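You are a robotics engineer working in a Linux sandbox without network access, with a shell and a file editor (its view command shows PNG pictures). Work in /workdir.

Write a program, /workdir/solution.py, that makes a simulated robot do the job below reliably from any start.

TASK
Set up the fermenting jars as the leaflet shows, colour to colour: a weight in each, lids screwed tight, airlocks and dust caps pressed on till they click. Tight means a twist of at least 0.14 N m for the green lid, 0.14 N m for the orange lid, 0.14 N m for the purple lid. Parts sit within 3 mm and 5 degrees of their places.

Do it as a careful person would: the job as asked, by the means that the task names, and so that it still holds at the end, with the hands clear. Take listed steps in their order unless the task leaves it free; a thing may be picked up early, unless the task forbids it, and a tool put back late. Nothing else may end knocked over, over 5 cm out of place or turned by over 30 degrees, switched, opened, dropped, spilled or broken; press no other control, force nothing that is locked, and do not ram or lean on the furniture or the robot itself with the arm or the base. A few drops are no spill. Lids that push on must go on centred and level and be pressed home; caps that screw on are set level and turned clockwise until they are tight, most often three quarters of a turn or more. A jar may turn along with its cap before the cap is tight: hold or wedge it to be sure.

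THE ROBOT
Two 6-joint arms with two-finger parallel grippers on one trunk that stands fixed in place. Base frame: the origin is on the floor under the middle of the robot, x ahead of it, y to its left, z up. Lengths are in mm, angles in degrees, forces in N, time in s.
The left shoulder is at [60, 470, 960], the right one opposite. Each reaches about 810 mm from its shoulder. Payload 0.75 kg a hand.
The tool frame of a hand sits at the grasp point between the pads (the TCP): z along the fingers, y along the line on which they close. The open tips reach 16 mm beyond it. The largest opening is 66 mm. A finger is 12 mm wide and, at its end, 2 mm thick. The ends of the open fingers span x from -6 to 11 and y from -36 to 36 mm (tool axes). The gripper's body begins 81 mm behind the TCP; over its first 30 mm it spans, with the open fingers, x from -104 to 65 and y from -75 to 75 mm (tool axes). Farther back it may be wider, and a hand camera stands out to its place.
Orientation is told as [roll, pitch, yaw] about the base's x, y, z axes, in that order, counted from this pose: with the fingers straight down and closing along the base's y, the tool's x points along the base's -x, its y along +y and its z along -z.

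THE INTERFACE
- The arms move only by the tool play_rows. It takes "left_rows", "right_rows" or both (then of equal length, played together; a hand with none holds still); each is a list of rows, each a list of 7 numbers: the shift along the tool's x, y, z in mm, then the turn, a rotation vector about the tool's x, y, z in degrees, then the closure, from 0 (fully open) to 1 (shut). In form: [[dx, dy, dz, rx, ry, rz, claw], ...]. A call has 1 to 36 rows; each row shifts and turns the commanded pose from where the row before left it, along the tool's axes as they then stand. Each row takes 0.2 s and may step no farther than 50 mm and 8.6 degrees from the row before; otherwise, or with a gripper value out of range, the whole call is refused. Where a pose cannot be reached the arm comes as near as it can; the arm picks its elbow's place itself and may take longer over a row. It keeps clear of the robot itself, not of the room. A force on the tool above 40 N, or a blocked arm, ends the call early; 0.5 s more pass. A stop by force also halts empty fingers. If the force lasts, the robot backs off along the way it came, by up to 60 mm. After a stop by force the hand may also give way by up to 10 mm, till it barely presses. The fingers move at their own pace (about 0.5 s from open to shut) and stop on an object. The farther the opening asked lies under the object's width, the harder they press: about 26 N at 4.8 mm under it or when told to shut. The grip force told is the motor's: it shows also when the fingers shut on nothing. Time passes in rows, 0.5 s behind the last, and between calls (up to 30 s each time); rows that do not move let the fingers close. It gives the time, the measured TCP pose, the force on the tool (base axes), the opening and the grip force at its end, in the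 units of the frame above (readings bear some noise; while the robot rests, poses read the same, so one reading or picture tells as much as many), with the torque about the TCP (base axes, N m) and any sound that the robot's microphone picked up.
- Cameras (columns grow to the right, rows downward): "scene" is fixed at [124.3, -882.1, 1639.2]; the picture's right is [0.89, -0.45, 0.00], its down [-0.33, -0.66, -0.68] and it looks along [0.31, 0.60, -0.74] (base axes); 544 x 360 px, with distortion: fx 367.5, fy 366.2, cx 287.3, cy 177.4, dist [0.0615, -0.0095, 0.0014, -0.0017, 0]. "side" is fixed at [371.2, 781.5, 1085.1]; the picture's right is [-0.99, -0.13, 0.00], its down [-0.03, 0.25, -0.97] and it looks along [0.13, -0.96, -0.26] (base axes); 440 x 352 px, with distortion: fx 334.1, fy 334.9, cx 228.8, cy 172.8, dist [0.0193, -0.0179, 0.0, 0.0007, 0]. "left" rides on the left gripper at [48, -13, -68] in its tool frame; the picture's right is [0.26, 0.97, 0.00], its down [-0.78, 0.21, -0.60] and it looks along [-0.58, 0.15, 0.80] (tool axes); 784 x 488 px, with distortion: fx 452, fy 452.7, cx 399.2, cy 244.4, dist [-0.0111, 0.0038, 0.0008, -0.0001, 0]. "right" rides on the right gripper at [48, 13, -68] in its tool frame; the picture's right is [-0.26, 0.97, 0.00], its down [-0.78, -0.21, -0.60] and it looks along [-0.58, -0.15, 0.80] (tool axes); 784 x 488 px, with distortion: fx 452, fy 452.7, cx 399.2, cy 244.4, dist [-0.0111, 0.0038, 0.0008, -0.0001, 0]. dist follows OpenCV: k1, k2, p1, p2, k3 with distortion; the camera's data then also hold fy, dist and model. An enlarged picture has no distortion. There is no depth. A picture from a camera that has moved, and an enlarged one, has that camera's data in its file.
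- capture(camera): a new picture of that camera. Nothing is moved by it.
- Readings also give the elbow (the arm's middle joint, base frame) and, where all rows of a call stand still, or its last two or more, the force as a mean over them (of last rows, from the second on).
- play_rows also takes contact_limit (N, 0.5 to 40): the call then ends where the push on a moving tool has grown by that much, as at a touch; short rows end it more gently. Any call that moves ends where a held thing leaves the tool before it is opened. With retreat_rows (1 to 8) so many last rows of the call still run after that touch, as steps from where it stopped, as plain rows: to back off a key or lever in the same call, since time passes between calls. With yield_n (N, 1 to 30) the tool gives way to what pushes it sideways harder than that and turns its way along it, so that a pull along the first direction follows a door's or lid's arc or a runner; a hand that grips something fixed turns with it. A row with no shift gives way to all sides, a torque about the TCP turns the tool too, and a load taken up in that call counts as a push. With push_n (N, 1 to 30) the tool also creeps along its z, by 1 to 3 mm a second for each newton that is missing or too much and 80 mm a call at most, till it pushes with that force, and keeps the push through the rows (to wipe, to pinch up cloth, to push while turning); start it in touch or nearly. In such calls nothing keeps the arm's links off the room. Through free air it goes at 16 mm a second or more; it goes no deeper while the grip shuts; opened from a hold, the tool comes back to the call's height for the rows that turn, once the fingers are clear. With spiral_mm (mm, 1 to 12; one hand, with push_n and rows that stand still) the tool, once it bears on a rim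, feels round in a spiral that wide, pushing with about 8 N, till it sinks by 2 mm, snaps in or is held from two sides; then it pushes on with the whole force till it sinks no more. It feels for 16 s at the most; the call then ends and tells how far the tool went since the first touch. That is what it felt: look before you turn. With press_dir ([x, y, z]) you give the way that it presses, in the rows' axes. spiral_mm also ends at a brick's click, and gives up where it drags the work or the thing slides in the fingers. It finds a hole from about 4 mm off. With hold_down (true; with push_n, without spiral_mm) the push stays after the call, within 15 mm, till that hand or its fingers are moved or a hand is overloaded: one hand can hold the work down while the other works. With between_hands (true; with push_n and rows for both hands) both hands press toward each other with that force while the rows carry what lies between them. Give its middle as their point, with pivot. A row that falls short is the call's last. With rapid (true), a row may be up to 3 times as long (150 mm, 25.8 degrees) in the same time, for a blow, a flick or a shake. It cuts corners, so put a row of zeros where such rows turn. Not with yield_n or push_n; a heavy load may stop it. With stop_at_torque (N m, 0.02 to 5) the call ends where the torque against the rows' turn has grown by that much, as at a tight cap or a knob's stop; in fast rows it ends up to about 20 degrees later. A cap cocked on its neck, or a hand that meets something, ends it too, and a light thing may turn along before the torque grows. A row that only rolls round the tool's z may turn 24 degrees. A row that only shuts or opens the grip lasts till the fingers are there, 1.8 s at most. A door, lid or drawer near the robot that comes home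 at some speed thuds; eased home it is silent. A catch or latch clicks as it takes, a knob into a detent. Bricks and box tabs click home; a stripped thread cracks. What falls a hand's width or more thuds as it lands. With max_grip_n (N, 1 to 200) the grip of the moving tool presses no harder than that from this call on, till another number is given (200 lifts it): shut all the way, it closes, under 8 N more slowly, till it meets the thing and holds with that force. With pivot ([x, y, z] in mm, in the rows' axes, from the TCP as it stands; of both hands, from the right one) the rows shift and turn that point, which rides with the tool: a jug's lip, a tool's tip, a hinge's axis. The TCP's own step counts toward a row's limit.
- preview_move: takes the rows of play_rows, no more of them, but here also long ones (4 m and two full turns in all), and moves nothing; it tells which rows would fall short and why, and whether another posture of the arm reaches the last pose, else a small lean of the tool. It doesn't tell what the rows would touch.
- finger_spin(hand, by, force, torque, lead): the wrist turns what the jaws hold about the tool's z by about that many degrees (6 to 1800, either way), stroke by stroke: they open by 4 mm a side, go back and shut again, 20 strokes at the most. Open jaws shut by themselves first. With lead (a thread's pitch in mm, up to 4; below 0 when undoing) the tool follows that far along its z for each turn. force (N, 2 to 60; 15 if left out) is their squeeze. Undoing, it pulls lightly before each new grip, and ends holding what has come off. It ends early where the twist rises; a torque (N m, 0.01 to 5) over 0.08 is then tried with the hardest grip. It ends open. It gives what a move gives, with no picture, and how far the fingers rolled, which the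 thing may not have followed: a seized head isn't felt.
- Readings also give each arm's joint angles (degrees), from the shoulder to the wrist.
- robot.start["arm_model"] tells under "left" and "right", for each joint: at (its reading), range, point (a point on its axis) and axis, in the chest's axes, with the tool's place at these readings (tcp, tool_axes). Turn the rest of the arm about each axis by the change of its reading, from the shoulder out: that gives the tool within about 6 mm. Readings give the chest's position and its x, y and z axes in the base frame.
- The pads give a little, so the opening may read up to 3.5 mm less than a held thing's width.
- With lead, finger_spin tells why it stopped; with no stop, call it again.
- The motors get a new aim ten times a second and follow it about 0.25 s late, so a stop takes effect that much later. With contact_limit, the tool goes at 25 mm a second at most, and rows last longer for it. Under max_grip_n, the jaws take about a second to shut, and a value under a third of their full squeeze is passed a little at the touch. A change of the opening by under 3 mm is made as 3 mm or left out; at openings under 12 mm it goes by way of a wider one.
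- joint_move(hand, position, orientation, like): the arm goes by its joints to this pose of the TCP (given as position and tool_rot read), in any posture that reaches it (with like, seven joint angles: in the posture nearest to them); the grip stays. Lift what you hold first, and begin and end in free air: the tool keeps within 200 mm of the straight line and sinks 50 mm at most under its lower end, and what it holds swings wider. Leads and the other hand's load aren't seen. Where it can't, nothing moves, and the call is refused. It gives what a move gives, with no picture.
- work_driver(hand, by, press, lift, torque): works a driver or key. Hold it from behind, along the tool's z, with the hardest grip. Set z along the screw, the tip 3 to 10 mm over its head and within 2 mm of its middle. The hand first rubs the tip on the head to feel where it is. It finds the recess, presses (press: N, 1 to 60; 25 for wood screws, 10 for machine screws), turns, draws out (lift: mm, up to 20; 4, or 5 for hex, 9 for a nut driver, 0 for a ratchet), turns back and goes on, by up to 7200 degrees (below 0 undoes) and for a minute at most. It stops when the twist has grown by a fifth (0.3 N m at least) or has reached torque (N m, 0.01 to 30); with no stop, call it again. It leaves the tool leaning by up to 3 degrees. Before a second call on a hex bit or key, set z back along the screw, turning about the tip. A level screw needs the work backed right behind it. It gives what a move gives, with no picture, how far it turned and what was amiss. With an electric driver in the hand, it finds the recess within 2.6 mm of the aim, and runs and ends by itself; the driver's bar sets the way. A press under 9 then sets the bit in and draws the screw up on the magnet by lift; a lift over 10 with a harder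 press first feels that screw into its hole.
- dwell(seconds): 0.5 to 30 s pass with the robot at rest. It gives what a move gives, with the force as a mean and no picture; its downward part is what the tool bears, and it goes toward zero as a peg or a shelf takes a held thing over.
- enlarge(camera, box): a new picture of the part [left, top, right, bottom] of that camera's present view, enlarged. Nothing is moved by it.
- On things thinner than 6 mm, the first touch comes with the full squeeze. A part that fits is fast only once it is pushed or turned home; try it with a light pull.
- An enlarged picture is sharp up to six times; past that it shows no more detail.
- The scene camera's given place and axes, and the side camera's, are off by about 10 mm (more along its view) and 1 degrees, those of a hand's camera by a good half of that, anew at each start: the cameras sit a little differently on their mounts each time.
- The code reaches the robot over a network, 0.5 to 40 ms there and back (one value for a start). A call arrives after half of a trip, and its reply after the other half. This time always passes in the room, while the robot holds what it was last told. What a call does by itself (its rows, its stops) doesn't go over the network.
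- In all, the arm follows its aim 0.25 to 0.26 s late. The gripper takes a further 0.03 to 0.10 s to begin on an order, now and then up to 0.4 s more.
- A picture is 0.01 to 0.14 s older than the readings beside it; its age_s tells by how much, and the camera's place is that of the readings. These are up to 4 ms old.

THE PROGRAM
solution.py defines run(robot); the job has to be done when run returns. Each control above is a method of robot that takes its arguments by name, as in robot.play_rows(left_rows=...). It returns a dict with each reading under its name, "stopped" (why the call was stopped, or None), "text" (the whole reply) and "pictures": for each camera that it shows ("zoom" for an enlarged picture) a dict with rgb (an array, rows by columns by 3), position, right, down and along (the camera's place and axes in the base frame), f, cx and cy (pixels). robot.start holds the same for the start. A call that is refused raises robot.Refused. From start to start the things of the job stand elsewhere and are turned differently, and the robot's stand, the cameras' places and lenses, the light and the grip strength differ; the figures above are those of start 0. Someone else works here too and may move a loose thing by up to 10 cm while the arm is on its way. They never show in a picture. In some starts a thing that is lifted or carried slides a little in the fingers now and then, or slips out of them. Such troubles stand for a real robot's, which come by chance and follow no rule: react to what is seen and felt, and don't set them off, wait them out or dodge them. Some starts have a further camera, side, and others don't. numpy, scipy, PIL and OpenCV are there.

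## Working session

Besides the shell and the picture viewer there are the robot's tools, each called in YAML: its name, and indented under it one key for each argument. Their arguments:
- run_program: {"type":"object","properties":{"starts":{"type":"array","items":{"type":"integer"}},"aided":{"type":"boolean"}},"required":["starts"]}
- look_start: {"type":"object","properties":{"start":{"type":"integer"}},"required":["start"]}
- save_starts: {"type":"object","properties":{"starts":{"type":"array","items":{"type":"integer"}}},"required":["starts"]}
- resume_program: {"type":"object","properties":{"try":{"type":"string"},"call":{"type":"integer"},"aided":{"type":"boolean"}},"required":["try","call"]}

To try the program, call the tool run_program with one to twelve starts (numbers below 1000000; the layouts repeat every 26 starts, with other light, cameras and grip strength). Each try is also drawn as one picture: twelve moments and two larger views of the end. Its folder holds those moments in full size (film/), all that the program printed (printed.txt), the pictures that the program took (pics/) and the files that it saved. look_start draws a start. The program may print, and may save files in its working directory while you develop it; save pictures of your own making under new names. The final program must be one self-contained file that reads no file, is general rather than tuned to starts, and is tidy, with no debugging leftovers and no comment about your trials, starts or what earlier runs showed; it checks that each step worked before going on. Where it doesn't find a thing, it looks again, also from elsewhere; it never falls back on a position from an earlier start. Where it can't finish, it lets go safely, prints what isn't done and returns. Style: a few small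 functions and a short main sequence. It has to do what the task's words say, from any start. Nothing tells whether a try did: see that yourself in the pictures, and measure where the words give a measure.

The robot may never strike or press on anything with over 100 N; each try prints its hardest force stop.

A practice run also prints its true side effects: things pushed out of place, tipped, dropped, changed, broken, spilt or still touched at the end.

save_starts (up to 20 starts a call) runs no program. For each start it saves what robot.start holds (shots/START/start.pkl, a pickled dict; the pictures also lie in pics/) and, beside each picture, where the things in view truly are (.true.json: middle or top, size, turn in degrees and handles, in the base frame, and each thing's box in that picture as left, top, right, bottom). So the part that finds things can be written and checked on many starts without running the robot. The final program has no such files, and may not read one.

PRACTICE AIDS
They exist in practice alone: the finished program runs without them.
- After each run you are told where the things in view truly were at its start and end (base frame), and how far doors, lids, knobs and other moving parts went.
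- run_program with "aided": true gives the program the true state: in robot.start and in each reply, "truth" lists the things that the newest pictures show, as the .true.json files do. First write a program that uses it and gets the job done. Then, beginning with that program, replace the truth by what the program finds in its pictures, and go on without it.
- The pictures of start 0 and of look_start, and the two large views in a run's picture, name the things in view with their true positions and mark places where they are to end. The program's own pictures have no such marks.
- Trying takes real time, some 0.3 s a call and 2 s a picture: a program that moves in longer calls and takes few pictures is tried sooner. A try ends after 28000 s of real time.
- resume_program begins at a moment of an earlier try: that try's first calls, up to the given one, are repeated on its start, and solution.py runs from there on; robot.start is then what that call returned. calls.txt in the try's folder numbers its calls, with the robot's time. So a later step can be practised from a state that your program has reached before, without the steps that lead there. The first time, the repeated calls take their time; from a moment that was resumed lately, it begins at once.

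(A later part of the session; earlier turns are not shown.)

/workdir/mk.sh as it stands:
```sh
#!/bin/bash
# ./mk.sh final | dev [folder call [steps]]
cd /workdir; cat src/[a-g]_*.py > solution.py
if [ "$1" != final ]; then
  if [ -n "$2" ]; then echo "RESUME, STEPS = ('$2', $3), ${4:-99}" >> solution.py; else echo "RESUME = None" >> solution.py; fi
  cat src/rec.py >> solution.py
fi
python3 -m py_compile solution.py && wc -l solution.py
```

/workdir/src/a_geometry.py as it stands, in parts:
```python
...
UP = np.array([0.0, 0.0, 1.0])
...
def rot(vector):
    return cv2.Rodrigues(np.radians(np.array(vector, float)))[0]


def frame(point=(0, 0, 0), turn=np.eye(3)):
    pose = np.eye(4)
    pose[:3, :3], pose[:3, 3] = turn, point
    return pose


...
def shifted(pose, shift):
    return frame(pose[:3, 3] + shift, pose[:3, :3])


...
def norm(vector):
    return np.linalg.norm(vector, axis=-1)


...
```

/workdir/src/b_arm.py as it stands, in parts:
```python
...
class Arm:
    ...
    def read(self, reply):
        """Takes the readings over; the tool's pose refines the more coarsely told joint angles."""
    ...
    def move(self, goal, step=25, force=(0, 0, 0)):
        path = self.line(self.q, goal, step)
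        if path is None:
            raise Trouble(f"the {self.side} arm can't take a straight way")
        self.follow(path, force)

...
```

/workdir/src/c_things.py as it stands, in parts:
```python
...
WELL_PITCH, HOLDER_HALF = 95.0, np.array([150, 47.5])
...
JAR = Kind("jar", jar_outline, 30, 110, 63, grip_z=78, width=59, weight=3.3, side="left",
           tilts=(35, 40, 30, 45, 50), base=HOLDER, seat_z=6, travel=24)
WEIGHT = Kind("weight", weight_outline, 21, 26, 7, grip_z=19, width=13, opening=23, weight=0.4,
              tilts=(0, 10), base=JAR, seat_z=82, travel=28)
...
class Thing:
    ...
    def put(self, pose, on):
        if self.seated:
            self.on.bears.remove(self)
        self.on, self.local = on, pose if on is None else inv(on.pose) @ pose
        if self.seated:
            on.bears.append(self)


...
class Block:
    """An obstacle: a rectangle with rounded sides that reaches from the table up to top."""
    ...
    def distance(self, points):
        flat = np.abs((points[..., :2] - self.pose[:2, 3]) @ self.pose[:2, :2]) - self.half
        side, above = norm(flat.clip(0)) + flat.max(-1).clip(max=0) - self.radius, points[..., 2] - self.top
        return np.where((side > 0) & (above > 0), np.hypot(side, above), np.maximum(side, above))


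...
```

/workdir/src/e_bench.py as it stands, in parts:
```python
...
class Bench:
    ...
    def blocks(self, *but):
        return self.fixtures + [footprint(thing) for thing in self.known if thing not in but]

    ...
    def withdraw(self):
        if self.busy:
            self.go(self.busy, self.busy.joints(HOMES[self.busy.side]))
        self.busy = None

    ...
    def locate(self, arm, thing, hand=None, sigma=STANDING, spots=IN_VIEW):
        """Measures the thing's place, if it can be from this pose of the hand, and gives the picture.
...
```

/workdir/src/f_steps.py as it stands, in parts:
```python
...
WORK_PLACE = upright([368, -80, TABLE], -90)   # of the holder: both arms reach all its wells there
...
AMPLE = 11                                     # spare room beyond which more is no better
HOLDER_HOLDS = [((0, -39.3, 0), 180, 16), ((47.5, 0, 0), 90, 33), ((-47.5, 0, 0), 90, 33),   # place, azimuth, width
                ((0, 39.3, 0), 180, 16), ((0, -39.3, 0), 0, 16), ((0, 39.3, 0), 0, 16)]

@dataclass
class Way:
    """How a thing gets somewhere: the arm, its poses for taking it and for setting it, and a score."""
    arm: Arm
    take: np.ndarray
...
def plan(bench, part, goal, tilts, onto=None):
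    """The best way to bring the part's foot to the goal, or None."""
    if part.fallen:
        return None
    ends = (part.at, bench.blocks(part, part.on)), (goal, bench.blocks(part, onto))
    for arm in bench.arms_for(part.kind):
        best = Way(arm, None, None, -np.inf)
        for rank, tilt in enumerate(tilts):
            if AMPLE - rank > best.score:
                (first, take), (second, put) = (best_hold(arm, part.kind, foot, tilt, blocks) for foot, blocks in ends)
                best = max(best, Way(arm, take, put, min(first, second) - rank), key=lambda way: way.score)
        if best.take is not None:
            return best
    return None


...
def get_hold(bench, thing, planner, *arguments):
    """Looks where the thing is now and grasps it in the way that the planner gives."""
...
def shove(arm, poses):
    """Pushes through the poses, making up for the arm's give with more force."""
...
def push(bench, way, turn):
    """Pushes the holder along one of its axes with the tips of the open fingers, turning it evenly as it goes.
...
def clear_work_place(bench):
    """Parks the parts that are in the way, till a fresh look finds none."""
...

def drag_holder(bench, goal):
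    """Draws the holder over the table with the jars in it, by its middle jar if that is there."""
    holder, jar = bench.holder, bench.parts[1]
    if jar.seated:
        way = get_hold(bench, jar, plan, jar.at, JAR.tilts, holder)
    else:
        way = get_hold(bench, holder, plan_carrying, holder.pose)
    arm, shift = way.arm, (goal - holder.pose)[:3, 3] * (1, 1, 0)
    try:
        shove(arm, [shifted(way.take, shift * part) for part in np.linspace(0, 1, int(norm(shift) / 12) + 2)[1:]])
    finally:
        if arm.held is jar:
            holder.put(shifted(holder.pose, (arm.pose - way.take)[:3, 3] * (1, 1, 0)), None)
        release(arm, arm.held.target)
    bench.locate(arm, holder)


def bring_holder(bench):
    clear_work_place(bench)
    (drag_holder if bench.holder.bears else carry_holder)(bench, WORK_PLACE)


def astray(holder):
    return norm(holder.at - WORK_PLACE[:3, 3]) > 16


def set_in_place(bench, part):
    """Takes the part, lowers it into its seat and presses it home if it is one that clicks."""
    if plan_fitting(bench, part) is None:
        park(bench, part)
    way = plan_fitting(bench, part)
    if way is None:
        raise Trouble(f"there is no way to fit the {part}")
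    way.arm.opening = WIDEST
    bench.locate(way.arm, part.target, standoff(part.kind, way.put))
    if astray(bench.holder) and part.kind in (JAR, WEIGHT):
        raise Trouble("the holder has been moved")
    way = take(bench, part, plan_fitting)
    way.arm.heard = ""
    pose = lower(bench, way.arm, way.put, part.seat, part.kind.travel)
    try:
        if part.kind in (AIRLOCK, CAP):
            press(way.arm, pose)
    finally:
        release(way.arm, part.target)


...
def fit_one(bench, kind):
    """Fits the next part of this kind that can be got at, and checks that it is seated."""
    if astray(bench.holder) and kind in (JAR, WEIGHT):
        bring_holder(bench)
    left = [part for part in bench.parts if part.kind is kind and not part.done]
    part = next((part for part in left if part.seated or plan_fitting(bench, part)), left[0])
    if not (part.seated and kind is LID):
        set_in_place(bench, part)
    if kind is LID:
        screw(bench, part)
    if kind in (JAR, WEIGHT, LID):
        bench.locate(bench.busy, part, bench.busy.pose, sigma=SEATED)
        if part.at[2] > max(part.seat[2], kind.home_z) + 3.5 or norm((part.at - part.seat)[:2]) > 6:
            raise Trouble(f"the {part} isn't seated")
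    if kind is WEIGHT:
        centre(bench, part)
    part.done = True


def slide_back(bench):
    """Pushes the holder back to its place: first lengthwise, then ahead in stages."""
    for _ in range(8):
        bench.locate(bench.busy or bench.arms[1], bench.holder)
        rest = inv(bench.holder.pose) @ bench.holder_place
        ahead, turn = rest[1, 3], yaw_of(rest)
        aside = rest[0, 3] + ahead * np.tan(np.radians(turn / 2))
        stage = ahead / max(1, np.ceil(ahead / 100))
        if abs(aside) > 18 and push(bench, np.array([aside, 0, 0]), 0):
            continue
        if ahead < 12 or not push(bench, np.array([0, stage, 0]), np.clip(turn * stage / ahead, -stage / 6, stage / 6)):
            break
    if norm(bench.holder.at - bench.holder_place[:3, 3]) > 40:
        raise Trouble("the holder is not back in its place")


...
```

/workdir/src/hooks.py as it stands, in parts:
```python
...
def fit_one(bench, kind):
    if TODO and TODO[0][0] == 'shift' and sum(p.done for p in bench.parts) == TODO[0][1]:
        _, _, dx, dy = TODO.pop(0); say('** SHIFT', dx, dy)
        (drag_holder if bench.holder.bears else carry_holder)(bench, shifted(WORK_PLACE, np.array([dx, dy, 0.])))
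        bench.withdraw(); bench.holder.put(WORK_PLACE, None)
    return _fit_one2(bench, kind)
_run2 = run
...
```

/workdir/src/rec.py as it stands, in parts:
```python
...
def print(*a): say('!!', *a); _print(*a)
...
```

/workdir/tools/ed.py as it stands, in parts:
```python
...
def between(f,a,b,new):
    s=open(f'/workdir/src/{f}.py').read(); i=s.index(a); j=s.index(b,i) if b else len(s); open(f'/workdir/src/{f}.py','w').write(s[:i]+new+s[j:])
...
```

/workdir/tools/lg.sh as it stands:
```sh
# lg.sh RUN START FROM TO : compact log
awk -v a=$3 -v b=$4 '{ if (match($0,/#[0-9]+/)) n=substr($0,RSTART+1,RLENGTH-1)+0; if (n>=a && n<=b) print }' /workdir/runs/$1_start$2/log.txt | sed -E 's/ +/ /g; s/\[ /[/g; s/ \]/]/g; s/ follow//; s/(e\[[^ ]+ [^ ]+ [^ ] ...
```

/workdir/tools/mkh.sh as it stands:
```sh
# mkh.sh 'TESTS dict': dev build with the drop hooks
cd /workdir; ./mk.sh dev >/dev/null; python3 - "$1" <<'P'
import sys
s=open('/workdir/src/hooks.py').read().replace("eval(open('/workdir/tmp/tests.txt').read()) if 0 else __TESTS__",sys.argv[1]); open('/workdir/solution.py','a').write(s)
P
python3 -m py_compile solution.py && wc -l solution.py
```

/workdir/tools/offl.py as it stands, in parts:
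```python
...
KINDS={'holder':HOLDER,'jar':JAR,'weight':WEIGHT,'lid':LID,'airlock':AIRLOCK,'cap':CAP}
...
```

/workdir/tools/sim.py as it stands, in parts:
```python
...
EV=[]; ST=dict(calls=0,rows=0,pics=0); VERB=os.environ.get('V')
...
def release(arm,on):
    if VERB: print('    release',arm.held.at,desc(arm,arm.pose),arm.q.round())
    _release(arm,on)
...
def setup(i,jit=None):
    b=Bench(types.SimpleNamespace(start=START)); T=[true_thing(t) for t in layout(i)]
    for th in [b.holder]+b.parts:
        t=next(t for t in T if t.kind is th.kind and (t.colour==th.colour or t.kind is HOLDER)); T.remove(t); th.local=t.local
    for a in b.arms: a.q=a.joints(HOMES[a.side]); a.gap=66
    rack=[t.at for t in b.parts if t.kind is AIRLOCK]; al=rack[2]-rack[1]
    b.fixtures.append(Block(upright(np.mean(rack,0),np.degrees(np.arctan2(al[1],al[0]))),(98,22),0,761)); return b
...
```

```bash
cd /workdir && bash tools/lg.sh 027 134 384 400 130; echo; bash tools/lg.sh 027 134 436 451 130; echo; grep -n 'SEE holder\|^!!\|^\*\*' runs/027_start13[13]/log.txt | sed -E 's/ +/ /g' | cut -c18-130 | grep -A4 SHIFT;  bash tools/lg.sh 027 132 172 190 130
```

```text
 #384 SEE holder q0.96 at[320.8 -73.2 740.] d[-0.4 0.3 -0.3] ERR[-0.5 1 0.] yaw-0.2 
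 #385 653s l p[275.3 -67.1 886.4] e[-0.1 1.3 -0.3] n16 F0 Mz-0.09 g66.0 
 #387 655s l p[275.2 -68 886.6] e[-0.2 0.4 -0.1] n1 F2 Mz-0.02 g66.0 
 #388 658s l p[312.8 -72 833.4] e[-0.4 -0.5 0.7] n12 F2 Mz0.12 g66.0 
 #389 660s l grip p[313.3 -72 833.2] F3 Mz0.03 g59.0 
 #390 661s l p[318 -75.1 831.3] e[-7 -1.9 -1.4] n1 F2 Mz0.07 g59.0 
 #391 662s l p[328.3 -77.7 830.1] e[-8.4 -2.8 -2.6] n1 f[0.8 -0.6 0.] F2 Mz0.0 g59.0 
 #392 664s l p[343 -80.2 829.8] e[-5.6 -3.6 -2.9] n1 f[1.6 -1.2 0.] F0 Mz0.02 g59.0 
 #393 665s l p[356.4 -79.3 829.9] e[-4 -0.9 -2.7] n1 f[1.8 -0.8 0.] F-1 Mz0.0 g59.0 
 #394 666s l p[356 -78.2 830.3] e[-0.4 1.1 0.4] n1 F-1 Mz0.0 g59.0 
 #395 667s l p[356 -78.2 830.3] e[0 0 0.] n1 F-1 Mz0.09 g59.0 
 #396 668s l grip p[355.5 -79.1 830.1] F-1 Mz0.1 g66.0 
 #397 671s l p[319 -75.5 883.5] e[-0.3 0.6 -0.6] n8 F-2 Mz-0.06 g66.0 
 #398 675s l p[288.6 54 997.1] e[-0.4 -1.2 -0.8] n15 F2 Mz0.08 g66.0 
 #400 SEE holder q0.36 at[363.6 -79.8 740.] d[0 0 0.] ERR[13.4 -1.3 0.] yaw-1.2 NOT SEEN
 FIND holder in 1: [349.9 -77.2 740.]

 #437 SEE purple dust cap q1.00 at[456 158.3 738.9] d[-0.1 -0.1 -0.1] ERR[0.9 -0.5 -1.1] 
 #437 SEE green dust cap q1.00 at[391 170.3 739.5] d[-0.1 0 -0.1] ERR[-0.2 0 -0.5] 
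 #438 739s l p[307.3 -66.9 885.8] e[1 0.6 -0.7] n18 F1 Mz-0.06 g66.0 
 #440 SEE orange jar q1.00 at[348.7 -76.5 746.3] d[-0.2 0.1 -0.1] ERR[-0.6 -0.1 0.3] 
 #441 743s l p[342.1 -76.1 832.7] e[-0.9 -0.8 0.3] n12 F0 Mz0.13 g66.0 
 #442 744s l grip p[342.9 -76.4 833.1] F1 Mz-0.03 g59.4 
 #443 746s l p[344.9 -78.6 833.2] e[-7.2 -1.9 0.8] n1 F5 Mz-0.06 g59.4 
 #444 747s l p[351.6 -82.2 833.4] e[-9.5 -4.1 0.9] n1 f[0.9 -0.8 0.] F4 Mz0.09 g59.4 
 #445 748s l p[351.6 -81.5 833.7] e[-0.1 0.7 0.3] n1 F-2 Mz-0.05 g59.4 
 #446 749s l p[351.6 -81.5 833.7] e[0 0 0.] n1 F-2 Mz-0.03 g59.4 
 #447 750s l grip p[351.2 -80.9 833.9] F-1 Mz0.02 g66.0 
 #448 752s l p[314.9 -72.8 887.8] e[-0.2 0.3 -0.1] n8 F-2 Mz-0.14 g66.0 
 #449 757s l p[283.7 52.7 997.7] e[-1.5 0.4 -0.1] n14 F2 Mz0.09 g66.0 
 #451 SEE holder q1.00 at[355.4 -81.4 739.8] d[-3 2 -0.1] ERR[0.2 0 -0.2] yaw-0.1 

/log.txt:140:** SHIFT -50 -40
/log.txt:143: #183 SEE holder q1.00 at[370.1 -74.9 740.1] d[-1.7 1. 1.8] ERR[ 0.2 -0.6 0.1] tilt0 yaw-0.0 
/log.txt:157: #198 SEE holder q1.00 at[ 319.8 -117.9 740.5] d[0.1 1.1 0.5] ERR[-0.2 -0.4 0.5] tilt0 yaw-0.0 
/log.txt:160: #203 SEE holder q0.09 at[368. -80. 740.] d[0. 0. 0.] ERR[48.1 37.3 0. ] tilt0 yaw-1.2 NOT SEEN
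/log.txt:162:!! fit_one: the holder has been moved
--
/log.txt:174:** SHIFT -40 -40
/log.txt:189: #240 SEE holder q0.92 at[ 330.3 -115. 739.2] d[ 1.5 4.5 -0.5] ERR[ 1. -0.8 -0.8] tilt0 yaw0.1 
/log.txt:198: #254 SEE holder q0.20 at[368. -80. 740.] d[0. 0. 0.] ERR[38.7 34.2 0. ] tilt0 yaw2.0 NOT SEEN
/log.txt:200:!! fit_one: the holder has been moved
/log.txt:238: #302 SEE holder q0.96 at[362.7 -84.8 739.6] d[-3.2 -2.8 -0.6] ERR[ 0.4 -0.6 -0.4] tilt0 yaw-0.4 
 #172 318s l grip p[366 26.1 833.4] F-2 Mz-0.01 g66.0 
 #173 320s l p[356.2 63 886.2] e[-0.1 -0.1 -0.9] n8 F-3 Mz-0.04 g66.0 
 #174 SEE green jar q0.81 at[367.7 19.8 746.5] d[0.5 0.1 0.5] ERR[0.5 0.1 0.5] 
== fit_one jar call 174 t320 real733
** SHIFT -60 -30
 #175 327s l p[443.2 101.1 790.2] e[0.7 1.2 0.4] n20 F3 Mz0.02 g58.1 
 #177 SEE orange dust cap q1.00 at[439.2 90.3 740.1] d[-0.6 0.2 0.] ERR[-0.6 0.3 0.1] 
 #178 330s l p[440.1 94.3 760.9] e[0.2 1.4 -0.9] n5 F3 Mz-0.12 g58.1 
 #179 331s l grip p[440 92.8 761.5] F3 Mz-0.07 g37.4 
 #180 334s l p[440.5 92.7 802.4] e[0.6 -0.1 0.6] n8 F-4 Mz-0.08 g37.4 
 #181 339s l p[538.7 150.7 780.1] e[0.8 -0.7 0.5] n18 F2 Mz-0.04 g37.4 
 #183 HELD orange dust cap q1.00 d[0.7 -0.8 0.4 0 0 0.] ERR[-0.9 0.4 -0.1] | target ERR[0.3 0.1 0.3]
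 #184 341s l p[537.2 151.6 766.4] e[0.1 -0.7 1.4] n2 F2 Mz-0.05 g37.4 
 #185 342s l p[536.2 151.9 760.8] e[-0.9 -0.4 -0.2] n2 F4 Mz-0.06 g37.4 
 #186 344s l p[536.1 152 760.8] e[-0.1 0.1 -0.2] n1 f[0 0 -1.] F0 Mz0.1 g37.4 
 #187 344s l p[536.5 151.7 760.8] e[0.4 -0.3 0.] n1 F-2 Mz0.01 g37.4 
 #188 346s l grip p[535.7 152.3 760.7] F-3 Mz0.01 g58.3 
 #189 348s l p[529.8 156.7 788.5] e[0.2 0.1 -0.1] n4 F-4 Mz0.01 g58.3 
 #190 354s l p[301.9 329.7 1021.2] e[1.9 -0.3 1.2] n21 F2 Mz-0.03 g58.3 
```

```bash
cd /workdir && for f in $(grep -l 'left the tool\|has slipped' runs/02[3-7]_*/log.txt); do echo "--- $f"; grep -m1 -B5 '^!!.*\(left the tool\|has slipped\)' $f | sed -E 's/ +/ /g; s/\[ /[/g; s/ \]/]/g; s/ follow//; s/(e\[[^ ]+ [^ ]+ [^ ]+) [^]]*\]/\1]/; s/the commanded pose.*//' | cut -c1-140 | grep -v '^!!' | tail -4; done
```

```text
--- runs/023_start29/log.txt
 #153 289s l p[644.2 206.6 879.7] e[0.3 -0.5 -1.1] n5 F0 Mz-0.01 g66.0 
 #155 293s l p[671.2 180.6 827.8] e[1. 0.6 1.] n12 F2 Mz-0.06 g66.0 
 #156 294s l grip p[671.5 179.9 828.] F2 Mz0.01 g59.3 
 #157 296s l p[675.5 177.7 882.7] e[5.3 -2.3 15.9] n7 F2 Mz0.04 g0.0 stopped in row 7 (left hand): the held thing left the tool; 
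--- runs/023_start44/log.txt
 #170 310s l p[680.7 195.9 826.3] e[-0.1 0.2 0.7] n12 F1 Mz0.05 g66.0 
 #171 312s l grip p[681.8 195.7 826.6] F2 Mz-0.07 g59.2 
 #172 314s l p[681.7 195.6 869.7] e[1. -0.1 4.1] n7 F-8 Mz-0.12 g59.2 
 #173 316s l p[678.9 188.4 905.6] e[310.6 259.2 30.7] n17 F-1 Mz-0.11 g0.0 stopped in row 4 (left hand): the held thing left the tool; 
--- runs/025_start94/log.txt
 #223 398s r grip p[635.4 -179.5 770.9] F2 Mz0.15 g32.6 
 #224 401s r p[636.9 -179.6 816.7] e[1.1 0.4 5.6] n8 F-10 Mz0.07 g32.6 
 #225 403s r p[639. -177.8 830.8] e[3.6 1.8 9.9] n1 F-9 Mz-0.07 g32.6 
 #226 406s r p[548.5 -156.7 839.7] e[49.7 -2.7 18.7] n16 F0 Mz0.07 g0.0 stopped in row 10 (right hand): the held thing left the tool; 
--- runs/026_start106/log.txt
 #199 362s l p[540.8 69.9 824.5] e[-0.3 -0.5 -0.1] n12 F2 Mz0.09 g65.8 
 #200 363s l grip p[542.1 69.7 824.4] F3 Mz0.01 g59.3 
 #201 365s l p[543.1 71. 865.2] e[2. 0.6 0.6] n8 F-9 Mz0.01 g59.3 
 #202 367s l p[522.2 15.9 893.3] e[155.7 182.7 20.2] n11 F-1 Mz0.04 g0.0 stopped in row 4 (left hand): the held thing left the tool; 
--- runs/027_start130/log.txt
 #142 261s r p[330. -104.2 800.3] e[-0.2 0.4 0.1] n1 F0 Mz-0.06 g34.3 
 #143 264s r p[330.1 -84.1 770.8] e[-0.2 0.1 -0.5] n7 F4 Mz-0.01 g34.3 
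 #144 265s r grip p[330.3 -84.1 770.8] F3 Mz-0.1 g16.3 
 #145 268s r p[330.9 -81.7 820.7] e[0.6 2.6 9.4] n8 F1 Mz-0.05 g0.0 stopped in row 10 (right hand): the held thing left the tool; 
```

```bash
cd /workdir && cat tools/see.py | head -20; ls runs/027_start142/film | head -20; bash tools/lg.sh 027 143 204 232 120 | grep -v ' p\['
```

```text
# table of all looks: quality and error by kind
import sys,re,glob,numpy as np,collections
T=collections.defaultdict(list)
for f in sorted(glob.glob(f'runs/{sys.argv[1]}*/log.txt')):
    st=f.split('/')[1].split('start')[1]; step=''
    for l in open(f):
        if l.startswith('=='): step=l.split()[2] if 'fit_one' in l else l.split()[1][:5]
        m=re.match(r' #(\d+) (SEE|HELD) (.*?) q([\d.]+)[ /]',l)
        if m:
            name=m[3]; kind='weight' if name.startswith('weight') else name.split()[-1]
            at=re.search(r'at\[(.*?)\]',l); z=float(at[1].split()[2]) if at else 0
            e=re.search(r'ERR\[(.*?)\]',l); e=np.array(e[1].split(),float) if e else np.zeros(3)
            place='held' if m[2]=='HELD' else 'table' if z<743 or (kind=='airlock' and z<750) else 'fitted'
            T[kind,place,step if place=='fitted' else ''].append((st,int(m[1]),name.split()[-2][0] if kind in('jar','lid','airlock') else name[0],float(m[4]),e))
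for k,v in T.items():
    q=np.array([x[3] for x in v]); e=np.array([x[4] for x in v]); ok=q>.7
    print(k,len(v),f'q med {np.median(q):.2f}','rms',np.sqrt((e[ok]**2).mean(0)).round(1) if ok.any() else '','| BAD:',' '.join(f'{x[0]}#{x[1]}{x[2]}:{x[3]:.2f}'+(f'/{np.linalg.norm(x[4]):.0f}mm' if np.linalg.norm(x[4])>2.5 else '') for x in v if x[3]<.78 or np.linalg.norm(x[4])>2.5))
00_0s.png
01_43s.png
02_127s.png
03_186s.png
04_258s.png
05_364s.png
06_569s.png
07_792s.png
08_977s.png
09_1151s.png
10_1422s.png
11_1601s.png
 #204 SEE holder q1.00 at[367.1 -81.9 740.2] d[0.1 -1.6 -0.1] ERR[0.7 -1.1 0.2] yaw-0.6 
 #207 SEE purple jar q0.83 at[590.2 95 740.] d[0.9 1 0.8] ERR[1.1 -0.1 0.] 
** DROP purple jar way [409.3 -135 884.]
!! fit_one: dropped on purpose
 #227 SEE holder q1.00 at[366.4 -80.5 740.] d[-0.7 1.5 -0.2] ERR[0 0.4 0.] yaw-0.3 
 #230 SEE purple lid q1.00 at[340.7 -289.2 739.1] d[-0.1 0.3 -0.] ERR[0.1 0.5 -0.9] 
 #230 SEE weight for the green jar q1.00 at[419.9 -270.1 739.9] d[-0.1 0.3 -0.] ERR[0.2 0.2 -0.1] 
 #230 SEE weight for the purple jar q1.00 at[499.3 -166.6 739.8] d[-0.1 0.3 -0.] ERR[0.6 0.5 -0.2] 
 #230 SEE weight for the orange jar q1.00 at[475.2 -72.4 739.8] d[0 0.4 -0.] ERR[0.6 0.5 -0.2] 
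 #230 SEE purple jar q0.95 at[583.7 98.6 739.7] d[-9.2 1 -0.3] ERR[-0.4 -1.5 -0.3] 
```

```bash
cd /workdir && cat > tmp/e.py <<'E'
import sys; sys.path.insert(0,'tools'); from ed import *
between(F,'HOLDER_HOLDS =','\n\n\n@dataclass','''HOLDER_HOLDS = [((0, -39.3, 0), 180, 16), ((47.5, 0, 0), 90, 33),   # place, azimuth and width
                ((-47.5, 0, 0), 90, 33), ((0, 39.3, 0), 180, 16)]''')
sub(F,'''    ends = (part.at, bench.blocks(part, part.on)), (goal, bench.blocks(part, onto))''','''    ends = (part.at, bench.blocks(part, part.on, *part.bears)), (goal, bench.blocks(part, onto, *part.bears))''')
between(F,'def drag_holder','def set_in_place','''def drag_holder(bench, goal):
    """Draws the loaded holder over the table by its middle jar, allowing for the jar's play."""
    holder, jar = bench.holder, bench.parts[1]
    way = get_hold(bench, jar, plan, jar.at, (55, 60, 50, 45, 40), holder)
    arm, shift = way.arm, (goal - holder.pose)[:3, 3] * (1, 1, 0)
    play = shift / norm(shift) * 9
    try:
        shove(arm, [shifted(way.take, (shift + play) * part) for part in [*np.linspace(0, 1, int(norm(shift) / 12) + 3)[1:], 1, 1]])
        arm.move(shifted(arm.pose, -play))
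    finally:
        holder.put(shifted(holder.pose, (arm.pose - way.take)[:3, 3] * (1, 1, 0)), None)
        release(arm, holder)
    bench.locate(arm, holder)


def bring_holder(bench):
    clear_work_place(bench)
    (drag_holder if bench.holder.bears else carry_holder)(bench, WORK_PLACE)


def astray(bench):
    """Whether the holder has been moved off the work place and offers a hold to bring it back."""
    return norm(bench.holder.at - WORK_PLACE[:3, 3]) > 14 and (bench.parts[1].done or not bench.holder.bears)


''')
sub(F,'if astray(bench.holder) and part.kind in (JAR, WEIGHT):','if astray(bench):')
sub(F,'if astray(bench.holder) and kind in (JAR, WEIGHT):','if astray(bench):')
sub(F,'''        if ahead < 12 or not push(bench, np.array([0, stage, 0]), np.clip(turn * stage / ahead, -stage / 6, stage / 6)):
            break
''','''        if ahead < 12:
            break
        if not push(bench, np.array([0, stage, 0]), np.clip(turn * stage / ahead, -stage / 6, stage / 6)):
            if ahead < 100:
                break
            drag_holder(bench, bench.holder.pose @ frame([0, 30, 0]))   # there is no room behind it
''')
E
python3 tmp/e.py; cat > tools/t8.py <<'E'
# the holder is moved at the work place after so many parts; the rest of the job has to go through
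import sys; sys.path.insert(0,'/workdir/tools')
from sim import *
import sim,copy
for i in map(int,sys.argv[1:]):
  b=setup(i); bring_holder(b); rng=np.random.default_rng(i); n=0
  for load in (0,1,2,4,9,14,15):
    while n<load: fit_one(b,b.parts[n].kind); n+=1
    out=[]
    for k in range(2):
        c=copy.deepcopy(b,{id(K):K for K in KINDS.values()})
        for _ in range(100):
            a,r=rng.uniform(0,360),rng.uniform(15,100); P=shifted(WORK_PLACE,rot(UP*a)[0]*r); bl=Block(P,HOLDER_HALF,0,770)
            if all(bl.distance(p.at)>p.kind.radius+5 for p in c.parts if not p.seated): break
        c.holder.local=P; EV.clear(); t0=time.time()
        try:
            for m in range(n,min(15,max(n+1,4))): fit_one(c,c.parts[m].kind)
            if n==15: slide_back(c); res='ok'
            else: res='ok' if norm(c.holder.at-WORK_PLACE[:3,3])<14 else 'ASTRAY'
        except Trouble as e: res='FAIL '+str(e)[:40]
        out.append(f"{load}: {(P-WORK_PLACE)[:2,3].round()} {res} {EV or ''}")
    print(i,' | '.join(out),flush=True)
E
(timeout 560 python3 tools/t8.py 0 4 8 2 > tmp/a.txt 2>&1 & timeout 560 python3 tools/t8.py 1 3 7 5 > tmp/b.txt 2>&1; wait); cat tmp/a.txt tmp/b.txt | sed -E 's/ +/ /g; s/\. / /g' | tr '|' '\n' | grep -v ' ok' | cut -c1-160; cat tmp/a.txt tmp/b.txt | tr '|' '\n' | grep -c ' ok'
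```

```text
8 15: [-96 -14.] FAIL there is no way to take the orange jar 
 15: [-79 5.] FAIL there is no way to take the orange jar 
 4: [-91 -20.] FAIL there is no way to take the orange jar 
 14: [-79 -26.] FAIL there is no way to take the orange jar 
108
```

```bash
cd /workdir
python3 - <<'E'
s=open('/workdir/src/hooks.py').read()
s=s.replace("(drag_holder if bench.holder.bears else carry_holder)(bench, shifted(WORK_PLACE, np.array([dx, dy, 0.])))\n        bench.withdraw(); bench.holder.put(WORK_PLACE, None)","(drag_holder if bench.holder.bears else carry_holder)(bench, shifted(WORK_PLACE, np.array([dx, dy, 0.])))\n        bench.withdraw()\n        if abs(dx) > 20: bench.holder.put(WORK_PLACE, None)")
open('/workdir/src/hooks.py','w').write(s)
E
bash tools/mkh.sh "{14:[('shift',3,-55,0)],15:[('shift',5,-40,-40)],16:[('shift',8,-60,20)],17:[('shift',14,-11,0)],18:[('shift',13,-50,-20)]}"
```

```text
1727 solution.py
```

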